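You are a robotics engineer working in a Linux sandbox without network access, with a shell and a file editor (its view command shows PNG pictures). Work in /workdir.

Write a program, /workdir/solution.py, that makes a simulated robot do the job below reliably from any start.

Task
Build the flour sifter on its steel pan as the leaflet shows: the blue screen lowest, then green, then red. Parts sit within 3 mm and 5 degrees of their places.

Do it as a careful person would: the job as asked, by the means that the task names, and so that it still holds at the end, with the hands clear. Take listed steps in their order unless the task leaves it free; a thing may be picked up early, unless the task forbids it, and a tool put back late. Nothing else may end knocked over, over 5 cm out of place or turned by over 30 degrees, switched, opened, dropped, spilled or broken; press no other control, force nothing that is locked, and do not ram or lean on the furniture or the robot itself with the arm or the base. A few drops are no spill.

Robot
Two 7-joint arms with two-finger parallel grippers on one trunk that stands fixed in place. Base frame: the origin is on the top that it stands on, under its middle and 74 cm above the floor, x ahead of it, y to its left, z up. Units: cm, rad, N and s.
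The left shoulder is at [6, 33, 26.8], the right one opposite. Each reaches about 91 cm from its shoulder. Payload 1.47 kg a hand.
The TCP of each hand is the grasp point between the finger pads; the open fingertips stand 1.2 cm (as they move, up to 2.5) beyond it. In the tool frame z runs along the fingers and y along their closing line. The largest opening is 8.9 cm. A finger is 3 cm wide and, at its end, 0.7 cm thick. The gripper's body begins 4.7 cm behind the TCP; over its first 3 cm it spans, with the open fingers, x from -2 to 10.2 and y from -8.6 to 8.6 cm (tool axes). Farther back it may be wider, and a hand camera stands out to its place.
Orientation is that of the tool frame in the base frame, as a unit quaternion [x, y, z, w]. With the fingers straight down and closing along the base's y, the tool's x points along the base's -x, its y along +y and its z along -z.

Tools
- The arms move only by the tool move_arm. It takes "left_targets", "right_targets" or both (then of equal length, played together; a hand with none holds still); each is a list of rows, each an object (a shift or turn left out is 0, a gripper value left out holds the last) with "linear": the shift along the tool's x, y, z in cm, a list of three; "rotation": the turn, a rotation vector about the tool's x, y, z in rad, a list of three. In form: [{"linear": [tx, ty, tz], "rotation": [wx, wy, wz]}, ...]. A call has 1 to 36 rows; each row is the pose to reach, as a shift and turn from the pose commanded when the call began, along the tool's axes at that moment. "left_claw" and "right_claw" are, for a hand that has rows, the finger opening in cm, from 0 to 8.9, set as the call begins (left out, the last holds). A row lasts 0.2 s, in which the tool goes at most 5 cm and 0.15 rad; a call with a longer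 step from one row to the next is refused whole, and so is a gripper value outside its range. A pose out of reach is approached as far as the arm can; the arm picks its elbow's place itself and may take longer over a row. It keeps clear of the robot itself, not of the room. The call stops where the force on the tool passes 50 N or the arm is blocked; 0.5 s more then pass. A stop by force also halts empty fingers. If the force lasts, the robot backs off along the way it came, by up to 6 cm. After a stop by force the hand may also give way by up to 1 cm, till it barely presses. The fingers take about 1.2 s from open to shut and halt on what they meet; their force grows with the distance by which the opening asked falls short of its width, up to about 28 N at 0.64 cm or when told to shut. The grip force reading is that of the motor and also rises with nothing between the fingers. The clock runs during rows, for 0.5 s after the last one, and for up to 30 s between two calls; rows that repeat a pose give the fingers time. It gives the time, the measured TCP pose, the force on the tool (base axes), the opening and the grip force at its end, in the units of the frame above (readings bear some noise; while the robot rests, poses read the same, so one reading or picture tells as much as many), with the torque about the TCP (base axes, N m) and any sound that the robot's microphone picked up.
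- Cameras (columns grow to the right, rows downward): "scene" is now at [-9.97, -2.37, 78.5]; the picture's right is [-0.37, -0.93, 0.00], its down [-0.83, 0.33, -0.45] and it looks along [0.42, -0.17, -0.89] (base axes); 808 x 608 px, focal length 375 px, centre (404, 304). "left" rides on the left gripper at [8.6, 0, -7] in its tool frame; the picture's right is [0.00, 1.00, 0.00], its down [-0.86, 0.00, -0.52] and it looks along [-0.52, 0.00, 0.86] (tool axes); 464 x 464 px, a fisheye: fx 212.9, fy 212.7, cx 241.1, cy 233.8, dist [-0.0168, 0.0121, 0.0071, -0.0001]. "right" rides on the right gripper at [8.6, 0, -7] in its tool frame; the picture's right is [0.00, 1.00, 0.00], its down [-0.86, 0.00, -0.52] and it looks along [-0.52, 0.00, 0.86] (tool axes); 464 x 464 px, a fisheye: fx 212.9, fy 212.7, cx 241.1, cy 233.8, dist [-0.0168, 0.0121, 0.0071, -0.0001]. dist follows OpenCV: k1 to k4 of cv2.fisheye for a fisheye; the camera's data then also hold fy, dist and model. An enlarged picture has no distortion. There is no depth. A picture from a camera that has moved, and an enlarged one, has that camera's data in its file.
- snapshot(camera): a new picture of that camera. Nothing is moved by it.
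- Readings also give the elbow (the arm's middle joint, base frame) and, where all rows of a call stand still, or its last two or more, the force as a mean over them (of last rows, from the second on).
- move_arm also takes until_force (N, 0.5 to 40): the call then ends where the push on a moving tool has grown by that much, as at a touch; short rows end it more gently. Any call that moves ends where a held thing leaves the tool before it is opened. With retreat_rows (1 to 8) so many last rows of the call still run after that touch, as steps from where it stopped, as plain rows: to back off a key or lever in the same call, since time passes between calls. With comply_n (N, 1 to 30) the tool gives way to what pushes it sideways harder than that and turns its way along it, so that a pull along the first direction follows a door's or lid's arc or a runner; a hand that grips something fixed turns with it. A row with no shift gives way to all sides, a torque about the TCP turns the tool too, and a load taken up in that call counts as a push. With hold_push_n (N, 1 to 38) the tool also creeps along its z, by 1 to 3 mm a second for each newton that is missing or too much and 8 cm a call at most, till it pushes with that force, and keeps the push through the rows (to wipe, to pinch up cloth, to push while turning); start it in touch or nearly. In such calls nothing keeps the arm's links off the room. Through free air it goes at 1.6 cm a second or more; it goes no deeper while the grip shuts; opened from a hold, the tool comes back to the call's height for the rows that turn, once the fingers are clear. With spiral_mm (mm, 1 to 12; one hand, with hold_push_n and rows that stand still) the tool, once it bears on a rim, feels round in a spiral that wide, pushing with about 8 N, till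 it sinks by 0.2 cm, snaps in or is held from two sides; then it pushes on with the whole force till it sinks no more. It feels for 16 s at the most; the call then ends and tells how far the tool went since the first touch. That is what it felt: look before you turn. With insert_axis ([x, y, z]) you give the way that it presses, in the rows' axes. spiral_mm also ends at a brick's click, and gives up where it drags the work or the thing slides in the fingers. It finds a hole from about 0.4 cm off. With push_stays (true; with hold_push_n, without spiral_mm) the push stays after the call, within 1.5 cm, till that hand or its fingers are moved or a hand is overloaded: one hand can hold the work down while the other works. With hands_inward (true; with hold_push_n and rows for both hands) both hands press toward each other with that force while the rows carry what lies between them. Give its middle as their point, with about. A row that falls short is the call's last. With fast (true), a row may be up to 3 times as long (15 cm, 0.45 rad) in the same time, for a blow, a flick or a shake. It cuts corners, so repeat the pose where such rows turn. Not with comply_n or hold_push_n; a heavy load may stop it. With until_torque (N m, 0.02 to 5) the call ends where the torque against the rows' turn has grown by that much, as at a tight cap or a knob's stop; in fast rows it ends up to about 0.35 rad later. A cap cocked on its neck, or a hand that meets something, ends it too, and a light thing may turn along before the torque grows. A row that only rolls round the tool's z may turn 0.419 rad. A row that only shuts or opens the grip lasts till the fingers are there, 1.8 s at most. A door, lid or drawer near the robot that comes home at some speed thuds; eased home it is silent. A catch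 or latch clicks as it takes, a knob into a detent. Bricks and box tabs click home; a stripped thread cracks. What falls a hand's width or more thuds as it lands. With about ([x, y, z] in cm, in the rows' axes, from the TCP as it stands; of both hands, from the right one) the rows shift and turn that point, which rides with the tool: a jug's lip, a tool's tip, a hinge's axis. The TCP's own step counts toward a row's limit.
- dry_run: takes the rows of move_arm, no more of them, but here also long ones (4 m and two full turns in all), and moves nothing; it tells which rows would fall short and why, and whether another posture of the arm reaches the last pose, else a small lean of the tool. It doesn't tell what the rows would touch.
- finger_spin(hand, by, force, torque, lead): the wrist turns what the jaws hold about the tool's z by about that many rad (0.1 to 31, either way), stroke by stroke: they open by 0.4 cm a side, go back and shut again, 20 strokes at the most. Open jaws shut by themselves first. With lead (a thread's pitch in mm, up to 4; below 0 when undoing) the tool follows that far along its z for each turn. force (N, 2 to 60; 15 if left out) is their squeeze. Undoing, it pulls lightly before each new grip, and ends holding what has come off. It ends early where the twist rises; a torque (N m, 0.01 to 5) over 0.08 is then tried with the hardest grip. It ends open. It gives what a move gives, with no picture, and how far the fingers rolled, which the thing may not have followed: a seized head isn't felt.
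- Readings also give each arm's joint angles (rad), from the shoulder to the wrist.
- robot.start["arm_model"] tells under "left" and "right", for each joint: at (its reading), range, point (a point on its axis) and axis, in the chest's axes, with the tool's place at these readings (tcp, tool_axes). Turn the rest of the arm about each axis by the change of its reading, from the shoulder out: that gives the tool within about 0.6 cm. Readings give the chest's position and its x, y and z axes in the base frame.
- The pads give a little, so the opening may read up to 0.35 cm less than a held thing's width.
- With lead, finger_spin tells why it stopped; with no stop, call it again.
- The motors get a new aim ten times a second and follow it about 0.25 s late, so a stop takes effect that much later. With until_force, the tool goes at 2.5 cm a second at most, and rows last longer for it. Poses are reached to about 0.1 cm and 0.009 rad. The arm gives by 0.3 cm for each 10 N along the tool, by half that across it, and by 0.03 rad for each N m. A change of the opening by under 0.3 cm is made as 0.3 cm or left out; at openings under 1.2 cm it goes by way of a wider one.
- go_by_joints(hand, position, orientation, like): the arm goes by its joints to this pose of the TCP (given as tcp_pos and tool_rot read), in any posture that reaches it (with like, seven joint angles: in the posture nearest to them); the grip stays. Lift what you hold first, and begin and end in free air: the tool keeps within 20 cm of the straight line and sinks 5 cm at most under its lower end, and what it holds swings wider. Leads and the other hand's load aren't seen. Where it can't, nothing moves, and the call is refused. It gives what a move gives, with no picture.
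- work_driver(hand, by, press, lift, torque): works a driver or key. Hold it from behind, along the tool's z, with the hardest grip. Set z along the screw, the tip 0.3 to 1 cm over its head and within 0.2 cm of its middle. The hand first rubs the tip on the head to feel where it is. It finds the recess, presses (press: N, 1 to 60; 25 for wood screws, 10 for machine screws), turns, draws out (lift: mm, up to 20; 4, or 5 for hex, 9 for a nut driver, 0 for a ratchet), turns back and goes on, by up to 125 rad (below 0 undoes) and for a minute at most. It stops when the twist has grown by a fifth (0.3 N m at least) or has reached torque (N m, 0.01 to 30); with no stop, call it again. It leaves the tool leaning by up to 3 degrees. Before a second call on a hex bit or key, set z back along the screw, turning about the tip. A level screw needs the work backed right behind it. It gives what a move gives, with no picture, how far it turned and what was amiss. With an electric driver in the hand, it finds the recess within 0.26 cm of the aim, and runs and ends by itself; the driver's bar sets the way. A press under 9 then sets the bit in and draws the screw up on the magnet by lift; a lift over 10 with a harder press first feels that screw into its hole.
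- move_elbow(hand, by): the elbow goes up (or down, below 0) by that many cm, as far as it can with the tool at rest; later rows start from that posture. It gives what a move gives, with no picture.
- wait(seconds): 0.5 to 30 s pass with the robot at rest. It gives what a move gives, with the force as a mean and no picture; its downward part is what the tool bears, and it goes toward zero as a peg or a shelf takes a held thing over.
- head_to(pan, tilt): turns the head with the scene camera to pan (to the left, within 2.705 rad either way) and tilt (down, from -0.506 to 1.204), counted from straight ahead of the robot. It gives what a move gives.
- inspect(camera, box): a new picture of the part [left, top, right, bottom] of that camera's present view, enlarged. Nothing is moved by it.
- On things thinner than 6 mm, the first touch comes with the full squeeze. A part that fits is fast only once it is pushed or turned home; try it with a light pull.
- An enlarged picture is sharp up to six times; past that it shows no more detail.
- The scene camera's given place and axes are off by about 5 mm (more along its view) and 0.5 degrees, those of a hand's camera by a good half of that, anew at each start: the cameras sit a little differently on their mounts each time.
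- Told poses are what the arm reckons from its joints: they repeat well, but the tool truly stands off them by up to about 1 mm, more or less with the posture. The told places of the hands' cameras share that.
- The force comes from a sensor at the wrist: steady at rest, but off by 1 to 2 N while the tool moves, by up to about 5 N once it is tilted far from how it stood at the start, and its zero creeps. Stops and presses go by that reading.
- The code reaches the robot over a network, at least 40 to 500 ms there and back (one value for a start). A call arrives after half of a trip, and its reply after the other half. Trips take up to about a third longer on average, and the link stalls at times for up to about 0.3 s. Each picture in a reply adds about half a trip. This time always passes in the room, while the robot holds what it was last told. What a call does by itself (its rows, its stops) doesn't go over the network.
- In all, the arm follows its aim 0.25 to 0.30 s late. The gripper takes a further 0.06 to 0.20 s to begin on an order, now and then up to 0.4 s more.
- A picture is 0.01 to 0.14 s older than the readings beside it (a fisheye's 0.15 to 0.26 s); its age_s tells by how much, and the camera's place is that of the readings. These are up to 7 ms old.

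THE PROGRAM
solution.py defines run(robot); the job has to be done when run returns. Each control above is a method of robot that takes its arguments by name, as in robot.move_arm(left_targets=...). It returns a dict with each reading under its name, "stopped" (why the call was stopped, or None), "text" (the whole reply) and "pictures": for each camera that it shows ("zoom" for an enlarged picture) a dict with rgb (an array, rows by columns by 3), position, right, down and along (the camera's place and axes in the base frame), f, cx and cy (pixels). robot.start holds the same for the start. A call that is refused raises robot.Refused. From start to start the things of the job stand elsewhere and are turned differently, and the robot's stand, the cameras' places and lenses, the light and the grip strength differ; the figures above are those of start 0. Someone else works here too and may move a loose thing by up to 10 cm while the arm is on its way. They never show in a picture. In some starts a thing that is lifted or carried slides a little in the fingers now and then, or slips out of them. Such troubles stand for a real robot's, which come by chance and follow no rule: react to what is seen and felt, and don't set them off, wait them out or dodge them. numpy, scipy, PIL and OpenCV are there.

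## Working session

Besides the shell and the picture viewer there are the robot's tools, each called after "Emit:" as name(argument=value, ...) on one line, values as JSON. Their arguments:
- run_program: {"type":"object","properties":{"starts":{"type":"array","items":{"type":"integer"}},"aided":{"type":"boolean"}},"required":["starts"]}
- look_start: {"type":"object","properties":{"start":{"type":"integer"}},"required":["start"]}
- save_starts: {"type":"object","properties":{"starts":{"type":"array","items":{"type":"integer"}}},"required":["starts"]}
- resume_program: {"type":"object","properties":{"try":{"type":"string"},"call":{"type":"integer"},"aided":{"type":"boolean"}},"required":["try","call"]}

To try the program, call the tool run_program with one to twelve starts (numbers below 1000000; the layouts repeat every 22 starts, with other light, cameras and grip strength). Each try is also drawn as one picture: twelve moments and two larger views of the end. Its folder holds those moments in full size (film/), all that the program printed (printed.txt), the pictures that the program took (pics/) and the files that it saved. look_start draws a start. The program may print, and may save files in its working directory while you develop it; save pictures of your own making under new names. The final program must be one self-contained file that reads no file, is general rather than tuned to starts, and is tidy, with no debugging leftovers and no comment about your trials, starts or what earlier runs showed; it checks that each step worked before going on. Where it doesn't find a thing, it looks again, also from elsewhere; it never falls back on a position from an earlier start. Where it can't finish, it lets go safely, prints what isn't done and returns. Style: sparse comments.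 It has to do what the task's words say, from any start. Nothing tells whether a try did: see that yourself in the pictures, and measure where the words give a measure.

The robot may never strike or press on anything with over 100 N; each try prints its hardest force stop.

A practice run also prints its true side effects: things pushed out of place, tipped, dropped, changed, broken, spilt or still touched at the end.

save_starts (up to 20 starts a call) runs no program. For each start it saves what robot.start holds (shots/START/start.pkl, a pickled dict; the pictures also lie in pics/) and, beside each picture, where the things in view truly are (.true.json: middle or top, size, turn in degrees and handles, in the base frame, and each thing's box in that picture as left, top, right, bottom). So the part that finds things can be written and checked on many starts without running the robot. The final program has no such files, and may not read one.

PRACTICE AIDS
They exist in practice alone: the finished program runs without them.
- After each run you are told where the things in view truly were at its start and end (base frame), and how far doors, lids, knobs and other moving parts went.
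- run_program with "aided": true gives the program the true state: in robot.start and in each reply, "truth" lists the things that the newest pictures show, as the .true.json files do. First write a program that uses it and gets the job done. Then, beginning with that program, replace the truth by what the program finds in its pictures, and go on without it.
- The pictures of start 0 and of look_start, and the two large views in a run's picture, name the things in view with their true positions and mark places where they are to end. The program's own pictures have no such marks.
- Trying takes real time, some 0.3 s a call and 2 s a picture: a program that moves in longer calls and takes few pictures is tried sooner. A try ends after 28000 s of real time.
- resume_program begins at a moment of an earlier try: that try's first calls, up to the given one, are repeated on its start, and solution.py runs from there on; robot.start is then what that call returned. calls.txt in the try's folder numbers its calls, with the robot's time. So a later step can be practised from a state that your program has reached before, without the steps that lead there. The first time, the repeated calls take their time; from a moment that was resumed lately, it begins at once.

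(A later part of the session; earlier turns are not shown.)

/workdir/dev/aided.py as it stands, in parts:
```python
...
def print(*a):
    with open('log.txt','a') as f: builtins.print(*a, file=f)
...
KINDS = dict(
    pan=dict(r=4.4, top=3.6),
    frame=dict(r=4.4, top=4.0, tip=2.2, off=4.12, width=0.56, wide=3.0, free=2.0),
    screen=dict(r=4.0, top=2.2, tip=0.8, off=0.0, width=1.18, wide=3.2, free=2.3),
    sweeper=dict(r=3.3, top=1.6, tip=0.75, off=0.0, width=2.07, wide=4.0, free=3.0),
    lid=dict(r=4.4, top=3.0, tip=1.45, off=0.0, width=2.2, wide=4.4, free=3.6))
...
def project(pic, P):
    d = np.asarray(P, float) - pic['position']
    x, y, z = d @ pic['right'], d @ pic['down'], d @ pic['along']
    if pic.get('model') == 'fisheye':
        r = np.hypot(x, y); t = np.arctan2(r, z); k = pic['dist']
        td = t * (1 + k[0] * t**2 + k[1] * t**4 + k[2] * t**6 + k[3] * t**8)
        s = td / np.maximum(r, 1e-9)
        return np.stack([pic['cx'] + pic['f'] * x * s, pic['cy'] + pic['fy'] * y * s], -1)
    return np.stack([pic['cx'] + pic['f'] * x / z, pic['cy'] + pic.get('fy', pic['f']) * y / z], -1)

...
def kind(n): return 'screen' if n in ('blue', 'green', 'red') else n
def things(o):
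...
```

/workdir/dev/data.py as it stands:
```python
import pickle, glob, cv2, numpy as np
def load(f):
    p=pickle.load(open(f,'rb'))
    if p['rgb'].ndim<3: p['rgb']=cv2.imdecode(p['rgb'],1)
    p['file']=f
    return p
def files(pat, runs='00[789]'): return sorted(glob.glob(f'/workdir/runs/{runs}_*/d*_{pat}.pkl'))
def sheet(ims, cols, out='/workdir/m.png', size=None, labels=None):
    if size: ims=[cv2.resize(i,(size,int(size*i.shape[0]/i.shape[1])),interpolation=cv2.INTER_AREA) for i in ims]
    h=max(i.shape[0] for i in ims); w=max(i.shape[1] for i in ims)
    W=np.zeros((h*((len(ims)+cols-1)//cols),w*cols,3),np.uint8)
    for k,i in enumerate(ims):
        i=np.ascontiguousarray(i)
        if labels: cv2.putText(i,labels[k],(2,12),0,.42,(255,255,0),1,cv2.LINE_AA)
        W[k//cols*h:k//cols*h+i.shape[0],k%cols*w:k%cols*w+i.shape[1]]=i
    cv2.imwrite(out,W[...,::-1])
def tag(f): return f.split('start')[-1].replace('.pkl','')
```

View /workdir/m.png

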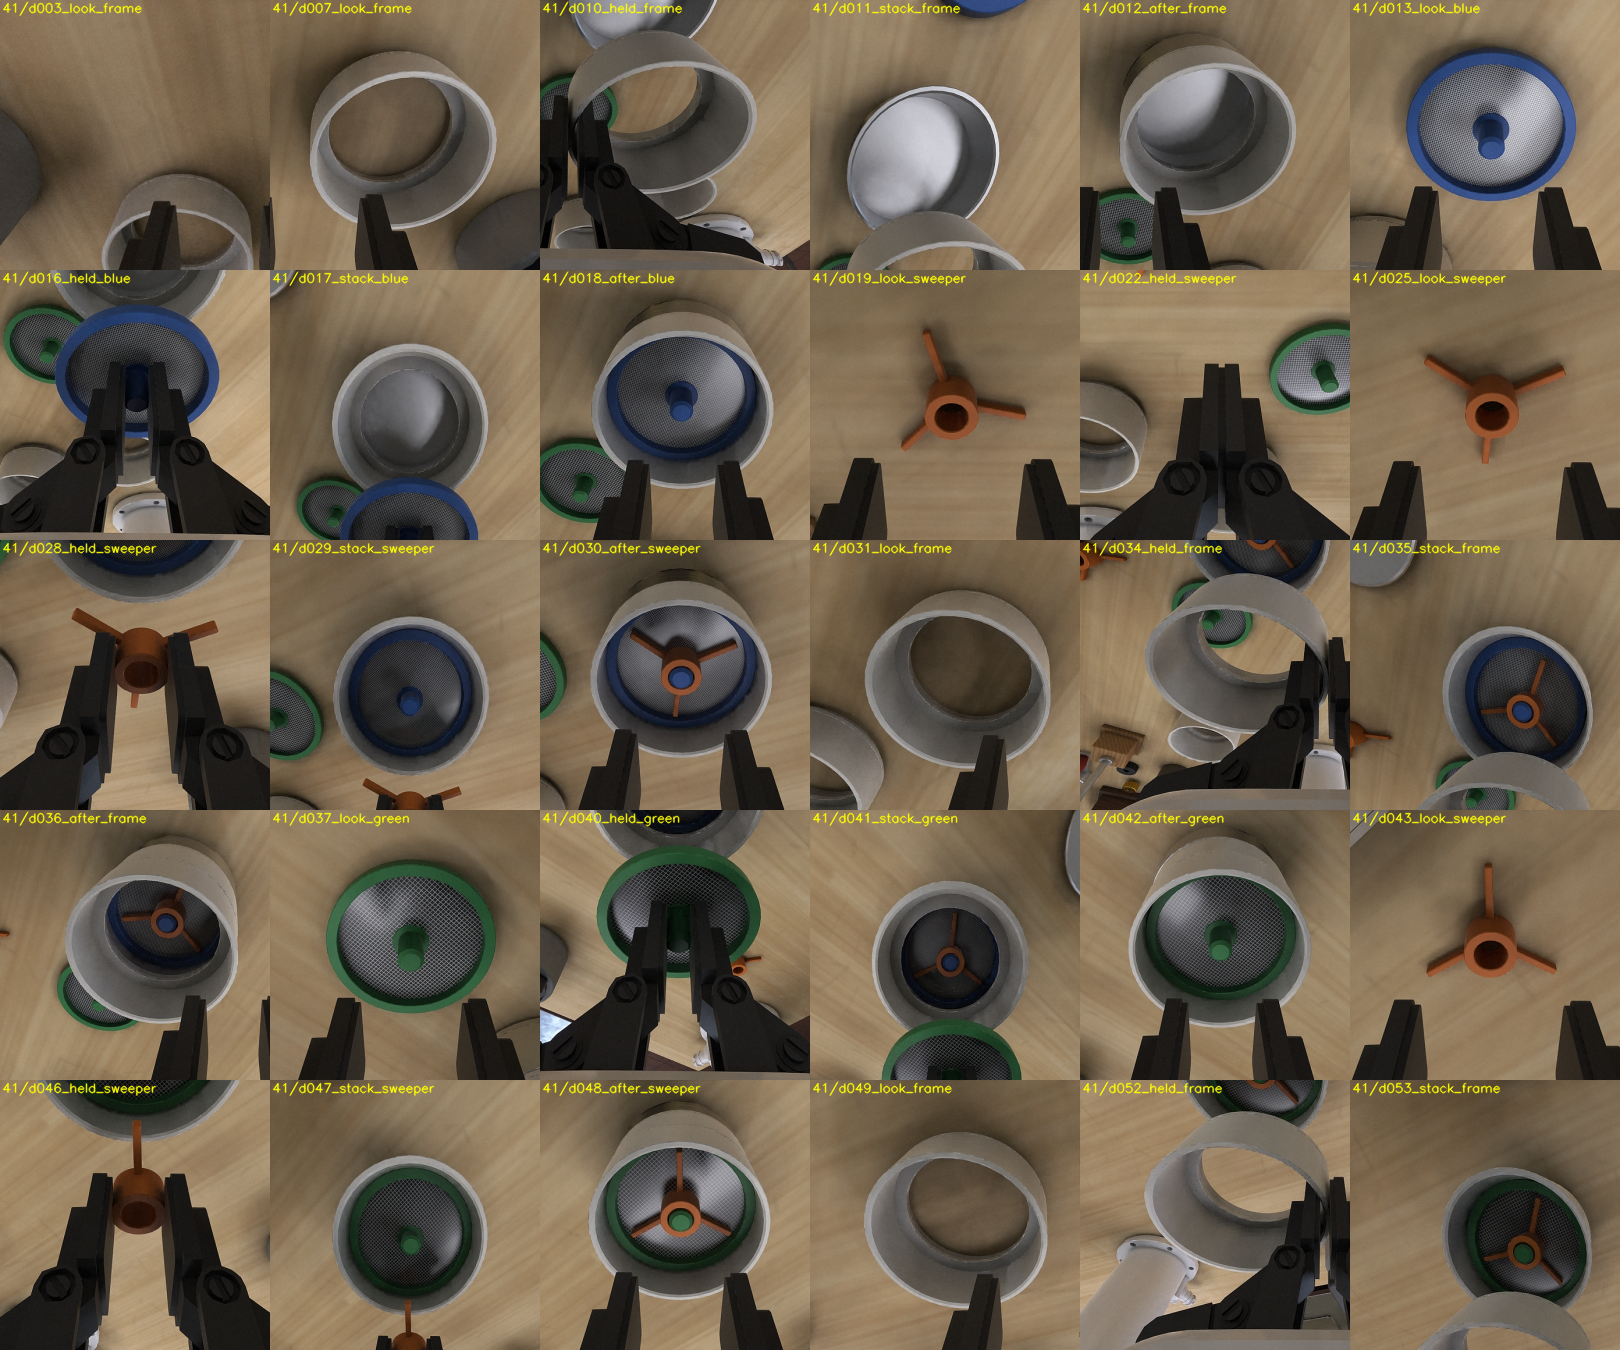

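```bash
cd /workdir; cat > dev/scan.py <<'E'
import sys; sys.path.insert(0,'/workdir/dev')
from data import *
import builtins
from aided import project, things
from scipy.optimize import minimize
def grads(p, s=1.0, chroma=False):
    f=np.log(cv2.GaussianBlur(p['rgb'].astype(np.float32),(0,0),s)+8)
    F=np.dstack([f.mean(2)*(0.15 if chroma else 1),1.5*(f[...,0]-f[...,2]),1.5*(f[...,1]-(f[...,0]+f[...,2])/2)])
    return cv2.Sobel(F,-1,1,0)/8, cv2.Sobel(F,-1,0,1)/8
t=np.linspace(0,2*np.pi,120,endpoint=False); U=np.c_[np.cos(t),np.sin(t),0*t]; T=np.c_[-np.sin(t),np.cos(t),0*t]
def energy(p,G,c,r,z):
    r=np.atleast_1d(r)[:,None,None]; P=c+U*r+np.atleast_1d(z)[:,None,None]*[0,0,1]
    uv=project(p,P); d=project(p,P+.01*T)-uv; d/=np.linalg.norm(d,axis=-1,keepdims=True)
    uv=uv.astype(np.float32); gx,gy=[cv2.remap(g,uv[...,0],uv[...,1],cv2.INTER_LINEAR) for g in G]
    e=np.linalg.norm(gx*d[...,1:]-gy*d[...,:1],axis=-1)
    return np.sqrt(np.minimum(e,.15)).mean(1)
out=[]
for name,pats,ref,ch,rr,zz in (('frame',['look_frame','stack_blue'],[(4.39,4.0)],0,(3.1,4.6),(0,4.2)),('pan',['stack_frame'],[(4.39,3.6)],0,(3.1,4.6),(0,4.2)),('blue',['look_blue','stack_sweeper'],[(3.99,.9),(3.5,.9)],1,(0.3,4.2),(0,2.4)),('sweeper',['look_sweeper','stack_frame'],[(1.04,1.6),(.68,1.6)],0,(.3,1.3),(0,1.8)),('lid',['look_lid'],[(4.39,.9)],0,(0.7,4.6),(0,3.2))):
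    R,Z=np.meshgrid(np.arange(*rr,.02),np.arange(*zz,.02)); M=0;n=0
    for pat in pats:
      for f in files(pat)[::2][:14]:
        p=load(f); m=[x for x in things(p) if x[0]==name and np.linalg.norm(x[1][:2]-p['P'][:2])<1.2]
        if not m: continue
        c0=max(m,key=lambda x:x[1][2])[1]
        if name=='pan' and p['top']>4: continue
        if name=='blue' and p['top']>7.5 and 'stack' in pat: continue
        G=grads(p,1.0,ch); G2=grads(p,2.5,ch); a=np.array(ref)
        best=max(([x,y,z] for x in np.arange(-.6,.61,.1) for y in np.arange(-.6,.61,.1) for z in (-.3,0,.3)),key=lambda d:energy(p,G2,c0+d,a[:,0],a[:,1]).sum())
        d=minimize(lambda d:-energy(p,G,c0+d,a[:,0],a[:,1]).sum(),best,method='Nelder-Mead',options=dict(initial_simplex=np.r_[[best],best+.05*np.eye(3)])).x
        e=energy(p,G,c0+d,R.ravel(),Z.ravel()).reshape(R.shape); M=M+e; n+=1
    M/=n
    from scipy.ndimage import maximum_filter, gaussian_filter
    S=M-gaussian_filter(M,6); pk=(S==maximum_filter(S,7))
    i=np.argsort(-S[pk])[:9]; builtins.print(name,n,[(round(a,2),round(b,2),round(float(c),3)) for a,b,c in zip(R[pk][i].tolist(),Z[pk][i].tolist(),S[pk][i])])
E
python3 dev/scan.py
```

```text
frame 25 [(4.4, 4.0, 0.122), (4.08, 3.9, 0.095), (3.36, 0.98, 0.058), (4.08, 1.04, 0.047), (3.46, 0.24, 0.036), (4.38, 0.6, 0.03), (4.42, 0.82, 0.03), (4.46, 3.48, 0.025), (3.3, 1.5, 0.017)]
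pan 5 [(4.38, 3.66, 0.09), (4.42, 3.26, 0.044), (4.08, 3.5, 0.037), (4.06, 0.72, 0.036), (4.18, 3.62, 0.035), (4.08, 3.78, 0.024), (4.4, 2.6, 0.021), (4.22, 3.98, 0.02), (4.08, 4.02, 0.02)]
blue 15 [(4.0, 0.94, 0.119), (0.58, 2.14, 0.103), (3.46, 0.96, 0.099), (0.9, 0.36, 0.099), (3.42, 0.54, 0.093), (0.76, 1.8, 0.041), (4.04, 0.2, 0.036), (3.74, 0.0, 0.035), (0.88, 1.04, 0.034)]
sweeper 23 [(1.04, 1.6, 0.124), (0.68, 1.6, 0.105), (1.06, 0.12, 0.048), (0.3, 0.12, 0.032), (0.46, 0.5, 0.028), (0.3, 0.8, 0.024), (0.86, 1.18, 0.016), (0.68, 0.08, 0.011), (0.76, 0.96, 0.006)]
lid 11 [(4.38, 0.9, 0.13), (1.1, 2.86, 0.116), (4.3, 1.06, 0.108), (0.92, 3.1, 0.097), (1.14, 1.6, 0.042), (1.38, 2.32, 0.03), (1.14, 2.28, 0.028), (4.32, 0.4, 0.025), (2.62, 3.18, 0.024)]
```

```bash
cd /workdir; cat > dev/fit.py <<'E'
import numpy as np, cv2
from scipy.spatial.transform import Rotation as Rot

UP = np.array([0.0, 0.0, 1.0])
# Per part: edge circles (radius, height), solids (inner, outer radius, foot, top), weight of brightness edges.
SHAPES = dict(
    pan=dict(circles=[(4.39, 3.6), (4.09, 3.5)], solids=[(4.15, 4.35, 0, 3.5)], grey=1.0),
    frame=dict(circles=[(4.39, 4.0), (4.09, 3.9), (3.38, 1.0)], solids=[(4.15, 4.35, 0.7, 3.9)], grey=1.0),
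    screen=dict(circles=[(3.99, 0.9), (3.45, 0.9), (3.45, 0.35), (0.9, 0.36), (0.59, 2.1)],
                solids=[(3.5, 3.95, 0, 0.87), (0, 0.52, 0, 2.1)], grey=0.2),
    sweeper=dict(circles=[(1.04, 1.6), (0.68, 1.6), (1.05, 0.06)], solids=[(0.72, 1.0, 0, 1.56)], grey=0.8),
    lid=dict(circles=[(4.39, 0.88), (1.1, 2.8), (0.92, 3.0)], solids=[(0, 4.25, 0, 0.85), (0, 1.02, 0, 2.8)], grey=1.0))

def project(pic, P):
    d = np.asarray(P, float) - pic['position']
    x, y, z = d @ pic['right'], d @ pic['down'], d @ pic['along']
    if pic.get('model') == 'fisheye':
        r = np.hypot(x, y); t = np.arctan2(r, z); k = pic['dist']
        s = t * (1 + k[0] * t**2 + k[1] * t**4 + k[2] * t**6 + k[3] * t**8) / np.maximum(r, 1e-9)
    else:
        s = 1 / np.maximum(z, 1e-3)
    return np.stack([pic['cx'] + pic['f'] * x * s, pic['cy'] + pic.get('fy', pic['f']) * y * s], -1)

def sample(img, uv):
    uv = np.clip(uv, -1e4, 1e4).astype(np.float32)
    return cv2.remap(img, uv[..., 0], uv[..., 1], cv2.INTER_LINEAR)

def tones(rgb, blur):
    f = np.log(cv2.GaussianBlur(rgb.astype(np.float32), (0, 0), blur) + 8)
    return np.dstack([f.mean(2), f[..., 0] - f[..., 2], f[..., 1] - (f[..., 0] + f[..., 2]) / 2])

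def in_solids(Q, centre, solids):
    d = Q - centre
    r = np.hypot(d[..., 0], d[..., 1])
    return np.any([(r >= a) & (r <= b) & (d[..., 2] > c) & (d[..., 2] < e) for a, b, c, e in solids], axis=0)

def in_hand(Q, tcp, R, opening):
    x, y, z = np.abs((Q - tcp) @ R.as_matrix() - [0, 0, -3]).transpose(2, 0, 1)
    h = opening / 2
    depth = ((Q - tcp) @ R.as_matrix())[..., 2]
    finger = (x < 2.0) & (y > h - 0.3) & (y < h + np.where(depth > 1.9, 1.1, 1.9)) & (depth < 2.8)
    link = (x < 1.9) & (y > h - 0.3) & (y < h + 1.9 + (-1 - depth) * 2.2) & (depth < -1)
    return finger | link | ((x < 3.0) & (y < 5.6) & (depth < -4.2))

def outline(kind, centre, axis):
    P, T, ring = [], [], []
    for i, (r, z) in enumerate(SHAPES[kind]['circles']):
        a = np.linspace(0, 2 * np.pi, 96 if r > 2 or kind == 'sweeper' else 32, endpoint=False) + 0.03 * i
        P.append(np.c_[r * np.cos(a), r * np.sin(a), 0 * a + z]); T.append(np.c_[-np.sin(a), np.cos(a), 0 * a]); ring += [i] * len(a)
    M = Rot.from_rotvec(np.cross(UP, axis)).as_matrix()
    return np.vstack(P) @ M.T, np.vstack(T) @ M.T, np.array(ring)

def normals(pic, P, T):
    uv = project(pic, P)
    d = project(pic, P + 0.01 * T) - uv
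    return uv, np.c_[d[:, 1], -d[:, 0]] / np.linalg.norm(d, axis=1)[:, None]

def edges(pic, kind, blur):
    F = tones(pic['rgb'], blur) * np.float32([SHAPES[kind]['grey'], 1.3, 1.3])
    gx, gy = cv2.Sobel(F, -1, 1, 0) * (blur / 8), cv2.Sobel(F, -1, 0, 1) * (blur / 8)
    return np.dstack([(gx * gx).sum(2), (gx * gy).sum(2), (gy * gy).sum(2)])

def across(E, uv, n):
    e = sample(E, uv)
    on = e[..., 0] * n[..., 0]**2 + 2 * e[..., 1] * n[..., 0] * n[..., 1] + e[..., 2] * n[..., 1]**2
    return np.maximum(on, 0), e[..., 0] + e[..., 2]

def fit(pic, kind, guess, span=1.2, lift=0.6, hidden=None, tilt=False):
    guess = np.array(guess, float); eye = pic['position']; axis = UP
    px = pic['f'] / np.linalg.norm(guess - eye)
    h, w = pic['rgb'].shape[:2]
    def seen(c):
        P, T, ring = outline(kind, c, axis)
        Q = (c + P)[:, None] + (eye - c - P)[:, None] * np.linspace(0.004, 0.85, 150)[:, None]
        ok = ~in_solids(Q, c, SHAPES[kind]['solids']).any(1)
        if hidden: ok &= ~hidden(Q, c).any(1)
        uv = project(pic, c + P)
        ok &= (uv > 6).all(1) & (uv < [w - 7, h - 7]).all(1)
        return P[ok], T[ok], ring[ok]
    c = guess
    coarse = edges(pic, kind, max(1.5, 0.045 * px))
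    for reach, depth, step in ((span, lift, 0.09), (0.15, 0.15, 0.04)):
        P, T, ring = seen(c)
        if len(P) < 40: return None
        P, T = P[::2], T[::2]
        _, n = normals(pic, c + P, T)
        g = np.arange(-round(reach / step), round(reach / step) + 1) * step
        ray = (c - eye) / (c - eye)[2]
        best = (-1, c)
        for dz in np.linspace(-depth, depth, 2 * int(np.ceil(depth / 0.25)) + 1):
            C = c + ray * dz + np.stack(np.meshgrid(g, g, [0]), -1).reshape(-1, 3)
            on, whole = across(coarse, project(pic, C[:, None] + P), n)
            score = (np.sqrt(on / (on + 0.05**2)) * (on / (whole + 1e-9))**3).mean(1)
            if score.max() > best[0]: best = (score.max(), C[score.argmax()])
        c = best[1]
    fine = edges(pic, kind, max(1.0, 0.018 * px))
    for it, reach in enumerate((0.1, 0.08, 0.06, 0.05, 0.05)):
        if it in (0, 2): P0, T0, ring = seen(c); A0 = axis
        if len(P0) < 40: return None
        turn = Rot.from_rotvec(np.cross(A0, axis)); P, T = turn.apply(P0), turn.apply(T0)
        uv, n = normals(pic, c + P, T)
        s = np.linspace(-1, 1, 21) * max(2.0, reach * px)
        on, whole = across(fine, uv[:, None] + n[:, None] * s[:, None], n[:, None])
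        on = np.sqrt(on); k = on.argmax(1); i = np.arange(len(k)); j = np.clip(k, 1, 19)
        a, b, d = on[i, j - 1], on[i, j], on[i, j + 1]
        off = s[j] + (s[1] - s[0]) * np.clip(0.5 * (a - d) / np.minimum(a - 2 * b + d, -1e-9), -1, 1)
        good = (k == j) & (b > 0.008) & (b**2 > 0.8 * whole[i, j])
        moves = [np.tile(e, (len(P), 1)) for e in np.eye(3)] + ([np.cross(e, P) for e in np.eye(3)[:2]] if tilt else [])
        J = np.stack([((project(pic, c + P + 0.01 * m) - uv) * n).sum(1) / 0.01 for m in moves], 1)
        x = np.zeros(J.shape[1])
        for _ in range(6):
            wt = good * np.minimum(b / 0.03, 1) / (1 + ((off - J @ x) / (0.015 * px))**2)
            x = np.linalg.solve(J.T @ (J * wt[:, None]) + 20 * np.eye(len(x)), J.T @ (wt * off))
        c = c + x[:3]
        if tilt: axis = Rot.from_rotvec([x[3], x[4], 0]).apply(axis)
    hit = good & (np.abs(off - J @ x) < max(0.8, 0.03 * px))
    rings = [hit[ring == i].mean() if (ring == i).any() else 0 for i in range(len(SHAPES[kind]['circles']))]
    return dict(at=c, axis=axis, score=hit.mean(), rings=np.array(rings), uv=uv, hit=hit)
E
cat > dev/evalfit.py <<'E'
import sys,time; sys.path.insert(0,'/workdir/dev')
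from data import *
from aided import things, kind, KINDS
from fit import *
np.set_printoptions(precision=3,suppress=True,linewidth=200)
rng=np.random.default_rng(0)
def one(f,tilt=False):
    p=load(f); stage,name=f[:-4].split('_')[-2:]; R=Rot.from_quat(p['quat']); T=things(p); hid=[]
    hand=lambda Q,c: in_hand(Q,p['tcp'],R,p['opening'])
    if stage=='look': near=p['P']; names=[name]; hid=[hand]
    elif stage in('held','lift'): near=p['tcp']+R.apply(p['hold']); names=[name]; hid=[hand] if name!='sweeper' else []
    else:
        top=p['top']
        if stage=='stack':
            names=['blue','green','red'] if name=='sweeper' else ['pan'] if top<4 else ['frame']
            K=KINDS[kind(name)]; hc=p['tcp']+R.apply(p['hold'])
            hid=[hand,lambda Q,c: in_solids(Q,hc,[(0,K['r']+.4,-.3,K['top'])])]
        else: names=[name]; hid=[hand]
        k=kind(names[0]); near=np.r_[p['P'][:2],top-dict(pan=3.6,frame=4,screen=3,sweeper=2.6,lid=3)[k]]
        if k in('screen','sweeper'): hid.append(lambda Q,c: in_solids(Q,np.r_[c[:2],0],[(4.05,4.5,0,top+.1)]))
    m=[t for t in T if t[0] in names and np.linalg.norm(t[1]-near)<1.2]
    if not m: return None
    k=kind(names[0]); true=m[0][1]
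    r=fit(p,k,true+np.r_[rng.uniform(-.5,.5,2),0],hidden=(lambda Q,c: np.any([h(Q,c) for h in hid],axis=0)) if hid else None,tilt=tilt)
    if r is None: return dict(f=f,stage=stage,k=k,name=name,e=np.full(3,9.),score=0,rings=0,side=p['side'],uv=np.zeros((0,2)),hit=[],axis=UP,rel=np.zeros(3))
    r.update(f=f,stage=stage,k=k,name=name,e=R.inv().apply(r['at']-true),side=p['side'],rel=R.inv().apply(true-p['tcp']))
    return r
if __name__=='__main__':
    from multiprocessing import Pool
    fs=[f for f in files('*_*') if 'lift' not in f]
    t=time.time(); res=[r for r in Pool(2).map(one,fs) if r]; print(len(res),time.time()-t)
    pickle.dump(res,open('/tmp/res.pkl','wb'))
    key=lambda r:(r['f'].split('/')[-2],r['side'])
    med={k:np.median([r['e'] for r in res if key(r)==k],0) for k in set(map(key,res))}
    print('camera offsets std',np.std(list(med.values()),0),np.abs(list(med.values())).max(0))
    for st in ('look','held','stack','after'):
        for k in SHAPES:
            L=[r for r in res if r['stage']==st and r['k']==k]
            if not L: continue
            e=np.array([r['e']-med[key(r)] for r in L]); s=np.array([r['score'] for r in L]); bad=np.abs(e).max(1)>.25
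            print(st,k,len(L),'bad',bad.sum(),'mean',e[~bad].mean(0),'std',e[~bad].std(0),'score %.2f min %.2f'%(np.median(s),s[~bad].min()),np.median([r['rings'] for r in L if r['score']],0),[(tag(r['f']),round(r['score'],2)) for r,b in zip(L,bad) if b][:4])
E
python3 dev/evalfit.py
```

```text
845 36.415385246276855
camera offsets std [0.248 0.18  0.284] [0.678 0.409 0.764]
look frame 64 bad 0 mean [-0.009 -0.006  0.016] std [0.044 0.06  0.038] score 0.82 min 0.64 [0.899 0.962 0.55 ] []
look screen 64 bad 0 mean [ 0.049  0.001 -0.043] std [0.058 0.052 0.04 ] score 0.76 min 0.63 [0.995 0.562 0.672 0.88  0.734] []
look sweeper 65 bad 8 mean [-0.066  0.009  0.101] std [0.069 0.066 0.061] score 0.68 min 0.58 [0.823 0.521 0.741] [('1/d019_look_sweeper', np.float64(0.75)), ('0/d051_look_sweeper', np.float64(0.6)), ('10/d015_look_sweeper', np.float64(0.65)), ('10/d055_look_sweeper', np.float64(0.67))]
look lid 22 bad 0 mean [ 0.018 -0.01  -0.037] std [0.07  0.054 0.065] score 0.65 min 0.58 [0.74  0.688 0.344] []
held frame 63 bad 0 mean [-0.015  0.001 -0.018] std [0.053 0.071 0.069] score 0.72 min 0.42 [0.771 0.904 0.41 ] []
held screen 63 bad 0 mean [ 0.021  0.005 -0.007] std [0.043 0.046 0.043] score 0.67 min 0.51 [0.726 0.722 0.522 0.25  0.6  ] []
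held sweeper 63 bad 11 mean [-0.103  0.004  0.094] std [0.073 0.064 0.059] score 0.73 min 0.50 [0.75  0.771 0.685] [('1/d022_held_sweeper', np.float64(0.73)), ('0/d018_held_sweeper', np.float64(0.7)), ('11/d036_held_sweeper', np.float64(0.59)), ('15/d018_held_sweeper', np.float64(0.67))]
held lid 21 bad 1 mean [-0.036  0.02  -0.003] std [0.041 0.045 0.029] score 0.59 min 0.46 [0.565 0.667 0.571] [('38/d060_held_lid', np.float64(0.59))]
stack pan 21 bad 2 mean [-0.003 -0.001 -0.009] std [0.036 0.039 0.057] score 0.79 min 0.49 [0.923 0.642] [('36/d007_stack_frame', np.float64(0.46)), ('38/d007_stack_frame', np.float64(0.48))]
stack frame 126 bad 0 mean [-0.004  0.003  0.005] std [0.043 0.052 0.043] score 0.67 min 0.39 [0.937 0.957 0.235] []
stack screen 63 bad 1 mean [ 0.028 -0.001 -0.032] std [0.038 0.048 0.034] score 0.60 min 0.51 [0.986 0.312 0.542 0.72  0.625] [('29/d055_stack_sweeper', 0)]
after frame 63 bad 0 mean [-0.009  0.    -0.   ] std [0.051 0.053 0.046] score 0.77 min 0.57 [0.91  0.949 0.421] []
after screen 63 bad 1 mean [ 0.07   0.001 -0.113] std [0.052 0.048 0.054] score 0.70 min 0.54 [0.875 0.589 0.788 0.68  0.625] [('17/d014_after_blue', np.float64(0.51))]
after sweeper 63 bad 10 mean [ 0.02  -0.007 -0.02 ] std [0.085 0.076 0.117] score 0.57 min 0.39 [0.75  0.385 0.537] [('0/d020_after_sweeper', np.float64(0.61)), ('10/d042_after_sweeper', np.float64(0.42)), ('17/d056_after_sweeper', np.float64(0.61)), ('6/d042_after_sweeper', np.float64(0.38))]
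after lid 21 bad 3 mean [-0.058 -0.021  0.046] std [0.094 0.053 0.116] score 0.62 min 0.47 [0.67  0.594 0.5  ] [('2/d062_after_lid', np.float64(0.62)), ('27/d062_after_lid', np.float64(0.73)), ('36/d062_after_lid', np.float64(0.66))]
```

```bash
cd /workdir; ls; ls dev runs; cat dev/aided.py
```

```text
dev
m.png
m2.png
pics
runs
shots
solution.py
start0
summ.py
dev:
aided.py
data.py
evalfit.py
fit.py
kin.py
lib0.py
lib1.py
mont.py
scan.py
t.py

runs:
003_start0
004_start1
005_start1
006_start2
007_start1
008_start0
008_start10
008_start11
008_start15
008_start17
008_start2
008_start3
008_start6
009_start26
009_start27
009_start29
009_start30
009_start31
009_start34
009_start35
009_start36
009_start38
009_start40
009_start41
009_start42
import numpy as np, cv2, pickle
from scipy.spatial.transform import Rotation as Rot
np.set_printoptions(precision=2, suppress=True, linewidth=200)

TIP = 2.5
import builtins
def print(*a):
    with open('log.txt','a') as f: builtins.print(*a, file=f)
SIGN = dict(left=1, right=-1)
BASE = {s: np.array([6.0, 33.0 * g]) for s, g in SIGN.items()}
KINDS = dict(
    pan=dict(r=4.4, top=3.6),
    frame=dict(r=4.4, top=4.0, tip=2.2, off=4.12, width=0.56, wide=3.0, free=2.0),
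    screen=dict(r=4.0, top=2.2, tip=0.8, off=0.0, width=1.18, wide=3.2, free=2.3),
    sweeper=dict(r=3.3, top=1.6, tip=0.75, off=0.0, width=2.07, wide=4.0, free=3.0),
    lid=dict(r=4.4, top=3.0, tip=1.45, off=0.0, width=2.2, wide=4.4, free=3.6))

def wrap(a): return (a + np.pi) % (2 * np.pi) - np.pi
def attitude(yaw, lean=0.0):
    return Rot.from_euler('z', yaw + np.pi) * Rot.from_euler('y', np.pi + lean)
def project(pic, P):
    d = np.asarray(P, float) - pic['position']
    x, y, z = d @ pic['right'], d @ pic['down'], d @ pic['along']
    if pic.get('model') == 'fisheye':
        r = np.hypot(x, y); t = np.arctan2(r, z); k = pic['dist']
        td = t * (1 + k[0] * t**2 + k[1] * t**4 + k[2] * t**6 + k[3] * t**8)
        s = td / np.maximum(r, 1e-9)
        return np.stack([pic['cx'] + pic['f'] * x * s, pic['cy'] + pic['fy'] * y * s], -1)
    return np.stack([pic['cx'] + pic['f'] * x / z, pic['cy'] + pic.get('fy', pic['f']) * y / z], -1)

def box(x0, x1, y0, y1, z0, z1, step=1.7):
    g = [np.linspace(a, b, max(2, int((b - a) / step) + 1)) for a, b in ((x0, x1), (y0, y1), (z0, z1))]
    return np.stack(np.meshgrid(*g), -1).reshape(-1, 3)
def hand_points(o):
    h = o / 2
    half = np.vstack([box(-1.6, 1.6, h, h + 0.7, 1.6, 2.5), box(-1.6, 1.6, h, h + 1.5, -2, 1.6), box(-1.4, 1.4, h + 2, 5.4 + 0.4 * o, -6, -2.8)])
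    t = np.linspace(0, 2 * np.pi, 12, endpoint=False)
    wrist = np.vstack([np.c_[5 * np.cos(t), 5 * np.sin(t), 0 * t + z] for z in (-14, -19, -24)])
    return np.vstack([half, half * [1, -1, 1], box(-2.6, 2.6, -5.2, 5.2, -4.6, -4.6), box(-3.6, 3.6, -5.2, 5.2, -10, -10), box(-5.8, -3.3, -1.8, 1.8, -12, -8), box(7.5, 11, -1.6, 1.6, -9.5, -6.6), box(3.5, 7.5, -.5, .5, -10, -10), wrist])

class Arm:
    def __init__(s, robot, side):
        s.r, s.side = robot, side
        s.read(robot.start); s.parked = False
    def read(s, o):
        s.last = o; k = s.side
        s.p = np.array(o[k + '_tcp_pos'], float); s.R = Rot.from_quat(o[k + '_tool_rot'])
        s.o = o[k + '_opening']; s.F = np.array(o[k + '_wrist_force']); s.g = o[k + '_grip_force']
        return o
    def azimuth(s, p):
        d = np.asarray(p)[:2] - BASE[s.side]
        return SIGN[s.side] * (wrap(SIGN[s.side] * np.arctan2(d[1], d[0]) - 0.5) + 0.5)
    def pose(s):
        y, z = s.R.apply([0, 1, 0]), s.R.apply([0, 0, 1])
        yaw = np.arctan2(y[1], y[0]) + np.pi / 2
        th = s.azimuth(s.p); yaw = th + wrap(yaw - th)
        return np.r_[s.p, yaw, np.arcsin(z[0] * np.cos(yaw) + z[1] * np.sin(yaw))]
    def rows(s, poses):
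        inv = s.R.inv()
        return [dict(linear=inv.apply(q[:3] - s.p).tolist(), rotation=(inv * attitude(*q[3:])).as_rotvec().tolist()) for q in poses]
    def go(s, *way, step=4.0, claw=None, **kw):
        poses = trace([s.pose(), *way], step, 0.13)
        while len(poses):
            n = min(36, int(np.sum(np.cumsum(np.abs(poses[:, 3] - s.pose()[3]) > 2.8) == 0)))
            a = {s.side + '_targets': s.rows(poses[:n])}
            if claw is not None: a[s.side + '_claw'] = claw
            o = s.read(s.r.move_arm(**a, **kw)); last = poses[n - 1]; poses = poses[n:]
            if o['stopped']: return False
            if np.linalg.norm(s.p - last[:3]) > 0.6:
                print('SHORT', s.p, last, o['text'][-300:]); return False
        return True
    def grip(s, w):
        s.read(s.r.move_arm(**{s.side + '_targets': [dict(linear=[0, 0, 0])], s.side + '_claw': w}))
    def reaches(s, way):
        poses = trace([s.pose(), *way], 14, 0.7)
        rows = s.rows(poses)
        for i in range(1, len(rows)):
            w, v = np.array(rows[i]['rotation']), np.array(rows[i - 1]['rotation'])
            if np.linalg.norm(w - v) > np.pi: rows[i]['rotation'] = (w * (1 - 2 * np.pi / np.linalg.norm(w))).tolist()
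        try: t = s.r.dry_run(**{s.side + '_targets': rows})['text']
        except s.r.Refused as e: t = str(e)
        if not t.startswith('every'): print('  dry', s.side, t[:200])
        return t.startswith('every')
    def polar(s, deg, r, z):
        th = SIGN[s.side] * np.radians(deg)
        return np.r_[BASE[s.side] + r * np.array([np.cos(th), np.sin(th)]), z, th, 0]
    def park(s):
        if s.parked: return
        q = s.pose(); q[2] = max(q[2], 24)
        d = np.degrees(SIGN[s.side] * s.azimuth(q))
        s.go(q, *[s.polar(a, r, 30) for a, r in ((-20, 36), (20, 38), (60, 42), (100, 48), (140, 48)) if a > d + 5]); s.parked = True
    def unpark(s):
        if not s.parked: return
        s.go(*[s.polar(a, r, 30) for a, r in ((100, 46), (60, 42), (20, 38), (-15, 34))]); s.parked = False
    def zoom(s, P, rad):
        pic = dict(s.r.start['pictures'][s.side])
        pic.update(position=s.p + s.R.apply([8.6,0,-7]), right=s.R.apply([0,1,0]), down=s.R.apply([-.856,0,-.517]), along=s.R.apply([-.517,0,.856]))
        u, v = project(pic, P); w = 213 * rad / np.linalg.norm(np.array(P) - pic['position'])
        return s.r.inspect(camera=s.side, box=[int(max(0,u - w)), int(max(0,v - w)), int(min(464,u + w)), int(min(464,v + w))])

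def trace(way, step, turn):
    out = []
    for a, b in zip(way, way[1:]):
        a, b = np.asarray(a, float), np.asarray(b, float)
        n = max(1, int(np.ceil(max(np.linalg.norm(b[:3] - a[:3]) / step, np.linalg.norm(b[3:] - a[3:]) / turn))))
        out += [a + (b - a) * (i + 1) / n for i in range(n)]
    return np.array(out)

NAMES = {'sifter pan': 'pan', 'sieve frame': 'frame', 'fine screen': 'blue', 'medium screen': 'green', 'coarse screen': 'red', 'sweeper': 'sweeper', 'sifter lid': 'lid'}
def kind(n): return 'screen' if n in ('blue', 'green', 'red') else n
def things(o):
    out = []
    for t in o.get('truth', []):
        if t['name'] in NAMES:
            c = np.array(t['centre'], float); n = NAMES[t['name']]
            if n == 'sweeper': c[:2] -= 0.81 * np.array([np.cos(np.radians(t['yaw'])), np.sin(np.radians(t['yaw']))])
            c[2] = t['foot_top_z'][0]
            out.append((n, c, t['tilt']))
    return out

def run(robot):
    A = {s: Arm(robot, s) for s in SIGN}
    cnt = [0]
    def keep(tag, o, a=None, **kw):
        pic = dict(list(o['pictures'].values())[0]); pic.update(truth=o['truth'], **kw)
        if a: pic.update(tcp=a.p, quat=a.R.as_quat(), opening=a.o, side=a.side)
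        pic['rgb'] = cv2.imencode('.png', pic['rgb'])[1]
        cnt[0] += 1; pickle.dump(pic, open(f'd{cnt[0]:03d}_{tag}.pkl', 'wb')); return things(o)
    extra = [(np.array(t['centre'][:2]), 1.0, 15) for t in robot.start['truth'] if t['name'] == 'spindle']
    leaf = [t['centre'] for t in robot.start['truth'] if 'flour sifter leaflet' == t['name']][0]
    for s, a in A.items():
        d = a.R.inv().apply(np.array([min(a.p[0], 40), a.p[1], 33]) - a.p); n = int(np.linalg.norm(d) / 4) + 1
        a.read(robot.move_arm(**{s + '_targets': [dict(linear=list(d * (i + 1) / n)) for i in range(n)], s + '_claw': 4}))
        q = a.polar(25, 38, 32)
        a.read(robot.go_by_joints(hand=s, position=list(q[:3]), orientation=list(attitude(q[3]).as_quat()), like=[-.44, -.35, 0, 2.2, 0, 1.3, 0]))
        a.park(); print(a.last[s + '_joint angles'])
    robot.head_to(pan=-0.05, tilt=1.05)
    def survey():
        T = keep('scene', robot.snapshot(camera='scene'))
        keep('scenez', robot.inspect(camera='scene', box=[180, 140, 660, 480]))
        return T
    T = survey()
    allT = {(n, tuple(np.round(c / 3))): (n, c, t) for n, c, t in things(robot.start) + T}
    loose = []
    for n, c, t in T + things(robot.start):
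        if all(np.linalg.norm(c - k[1]) > 3 for k in loose): loose.append([n, c])
    pan = [k for k in loose if k[0] == 'pan'][0]; loose = [k for k in loose if k is not pan]
    stack, top = pan[1][:2], 3.6
    def clearance(q, pts, skip=None):
        P = q[:3] + attitude(*q[3:]).apply(pts)
        obs = [(k[1][:2], KINDS[kind(k[0])]['r'], KINDS[kind(k[0])]['top']) for k in loose if k is not skip] + extra + [(np.zeros(2), 4.5, 60)] + [(b, 6.5, 35) for b in BASE.values()]
        if skip is not None: obs.append((stack, 4.4, top))
        d = min(np.maximum(np.linalg.norm(P[:, :2] - c, axis=1) - r, P[:, 2] - h).min() for c, r, h in obs)
        return min(d, np.maximum((leaf[0] - 9.65 - P[:, 0]) * 0.85 + P[:, 2] * 0.52, np.abs(P[:, 1] - leaf[1]) - 21).min())
    active = None
    steps = []
    for i, c in enumerate(('blue', 'green', 'red')):
        z = 2.9 + 3.3 * i
        steps += [('frame', z, z + 4), (c, z + 1.0, z + 4), ('sweeper', z + 1.4, z + 4)]
    steps.append(('lid', 12.8, 15.8))
    for name, seat, newtop in steps:
      K = KINDS[kind(name)]
      for attempt in range(5):
        pts = hand_points(K['wide']); cands = []
        for k in loose:
            if k[0] != name: continue
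            for s, a in A.items():
                for yaw in np.radians(np.arange(0, 360, 20)):
                    for off in ({K['off'], -K['off']}):
                        for lean in (0, -0.35) if not off else (0,):
                            R = attitude(yaw, lean)
                            p = np.r_[k[1][:2], K['tip'] + (0.25 if lean else 0) + max(0, k[1][2])] - R.apply([0, off, TIP])
                            th = a.azimuth(p); phi = wrap(yaw - th)
                            w = p - R.apply([0, 0, 24.7]); r = np.linalg.norm(w[:2] - BASE[s])
                            if abs(phi) > 2.3 or not 18.5 < r < 66 or np.linalg.norm(w[:2] - BASE['left' if s == 'right' else 'right']) < 17: continue
                            q = np.r_[p, th + phi, lean]
                            cl = clearance(q, pts, k)
                            cands.append((min(cl, 2.5) * 2 - 0.6 * abs(phi) - 3 * bool(lean) - 0.05 * abs(r - 38) + 0.5 * (a is active), cl, k, a, q, off))
        cands.sort(key=lambda c: -c[0]); ok = False
        high = max(top, 8) + 5
        for sc, cl, k, a, q, off in cands[:25]:
            if a is not active:
                if active: active.park()
                a.unpark(); active = a
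            up = a.pose(); up[2] = max(up[2], high)
            over = q.copy(); over[2] = high
            best = None
            for yaw in q[3] + np.radians(np.arange(-120, 121, 15)):
                R = attitude(yaw, q[4]); p = np.r_[stack, seat + K['tip']] - R.apply([0, off, TIP]); e = np.r_[p, yaw, q[4]]
                side = e.copy(); side[:2] -= 5.5 * np.array([np.cos(yaw), np.sin(yaw)]); side[2] = top + 2 + q[2]
                phi = yaw - a.azimuth(p); r = max(np.linalg.norm(v[:2] - BASE[a.side]) for v in (side, e))
                if abs(phi) > 2.3 or r > 68: continue
                v = 2 * min(3, clearance(e, pts), clearance(side, pts)) - .5 * abs(yaw - q[3]) - 0.4 * abs(phi) - 0.1 * max(0, r - 58)
                if best is None or v > best[0]: best = (v, e, side)
            if best is None: continue
            _, e, side = best; lift = q.copy(); lift[2] = side[2]
            if a.reaches([up, over, q, lift, side, np.r_[e[:2], side[2], e[3:]], e]): ok = True; break
        if not ok: print('NO PLAN', name); return
        print(f'== {name} try {attempt} {a.side} at', k[1], 'q', q, 'off', off, 'clear %.1f' % cl, 'place', e)
        look = q.copy(); look[2] = q[2] + K['top'] - K['tip'] + 4.5
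        a.go(up, over, look, claw=K['wide'])
        T = keep('look_' + name, a.zoom(k[1] + [0, 0, K['top'] / 2], K['r'] + 1.8), a, P=k[1].copy(), top=top)
        if cnt[0] % 2: keep('fish', robot.snapshot(camera=a.side), a, top=top)
        m = [t for t in T if t[0] == name and np.linalg.norm(t[1] - k[1]) < 1.5]
        if not m:
            print('MOVED', name, k[1]); a.go(over); a.park(); active = None
            T = survey(); print(T)
            T = [t for t in T if t[0] != 'pan' and np.linalg.norm(t[1][:2] - stack) > 3]
            loose = [[n, c] for n, c, t in T] + [j for j in loose if j is not k and j[1][1] < -30 and all(np.linalg.norm(j[1] - t[1]) > 3 for t in T)]
            continue
        q[:2] += m[0][1][:2] - k[1][:2]; k[1] = m[0][1]
        pre = q.copy(); pre[2] += K['top'] - K['tip'] + 1
        a.go(pre)
        if not a.go(q, step=0.5, until_force=4): print('BUMP', a.p, a.F); a.go(over); continue
        a.grip(0); print('  shut', a.o, a.g, a.p)
        hold = a.R.inv().apply(k[1] - a.p)
        def held(tag):
            T = keep(tag + '_' + name, a.zoom(a.p + a.R.apply(hold) + [0, 0, K['top'] / 2], K['r'] + 1.3), a, hold=hold, top=top)
            m = [t for t in T if t[0] == name and np.linalg.norm(t[1] - a.p - a.R.apply(hold)) < 3]
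            if not m or abs(a.o - K['width']) > 0.15: print('  LOST' if not m else '  WIDTH', tag, a.o, a.g, T, [l for l in a.last['text'].split('\n') if not l.startswith(('left','right','chest','head','time'))])
            if not m: return None
            h = a.R.inv().apply(m[0][1] - a.p); print('  ' + tag, h, 'tilt', m[0][2], 'o', a.o, 'SLID' if np.linalg.norm(h - hold) > .2 or m[0][2] > 1 else ''); return h
        lift = q.copy(); lift[2] = side[2]
        a.go(q + [0, 0, 2, 0, 0]); h = held('lift')
        if h is not None: a.go(lift, side); h = held('held')
        if h is None:
            a.grip(K['wide']); a.park(); active = None
            T = survey(); print(T)
            T = [t for t in T if t[0] != 'pan' and np.linalg.norm(t[1][:2] - stack) > 3]
            loose = [[n, c] for n, c, t in T] + [j for j in loose if j is not k and j[1][1] < -30 and all(np.linalg.norm(j[1] - t[1]) > 3 for t in T)]
            continue
        T = keep('stack_' + name, a.zoom(np.r_[stack, top - 1], 6.2), a, hold=h, top=top, P=np.r_[stack, top])
        m = sorted([t for t in T if t[0] in (('blue', 'green', 'red') if name == 'sweeper' else ('pan', 'frame')) and np.linalg.norm(t[1][:2] - stack) < 3 and t[1][2] < top - 1], key=lambda t: -t[1][2])
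        if m: stack = m[0][1][:2]
        else: print('STACK MOVED', T)
        e[:3] = np.r_[stack, seat] - attitude(*e[3:]).apply(h)
        entry = top - seat if name != 'sweeper' else 1.8
        a.go(np.r_[e[:2], side[2], e[3:]], e + [0, 0, entry + 0.6, 0, 0])
        a.go(e + [0, 0, entry + 0.4, 0, 0])
        a.go(e - [0, 0, 0.6, 0, 0], step=0.3, until_force=4)
        print('  seat', (a.p + a.R.apply(h)) - np.r_[stack, seat], a.F, a.o)
        a.grip(K['free'])
        a.go(np.r_[a.p[:2], newtop + TIP + 5, e[3:]])
        T = keep('after_' + name, a.zoom(np.r_[stack, newtop - 1], 6.2), a, top=newtop, P=np.r_[stack, newtop])
        print('  stack', [(t[0], t[1], t[2]) for t in T if np.linalg.norm(t[1][:2] - stack) < 3 and t[1][2] > seat - 3.5])
        loose = [j for j in loose if j is not k]; top = newtop
        break
    active.park(); survey()
```

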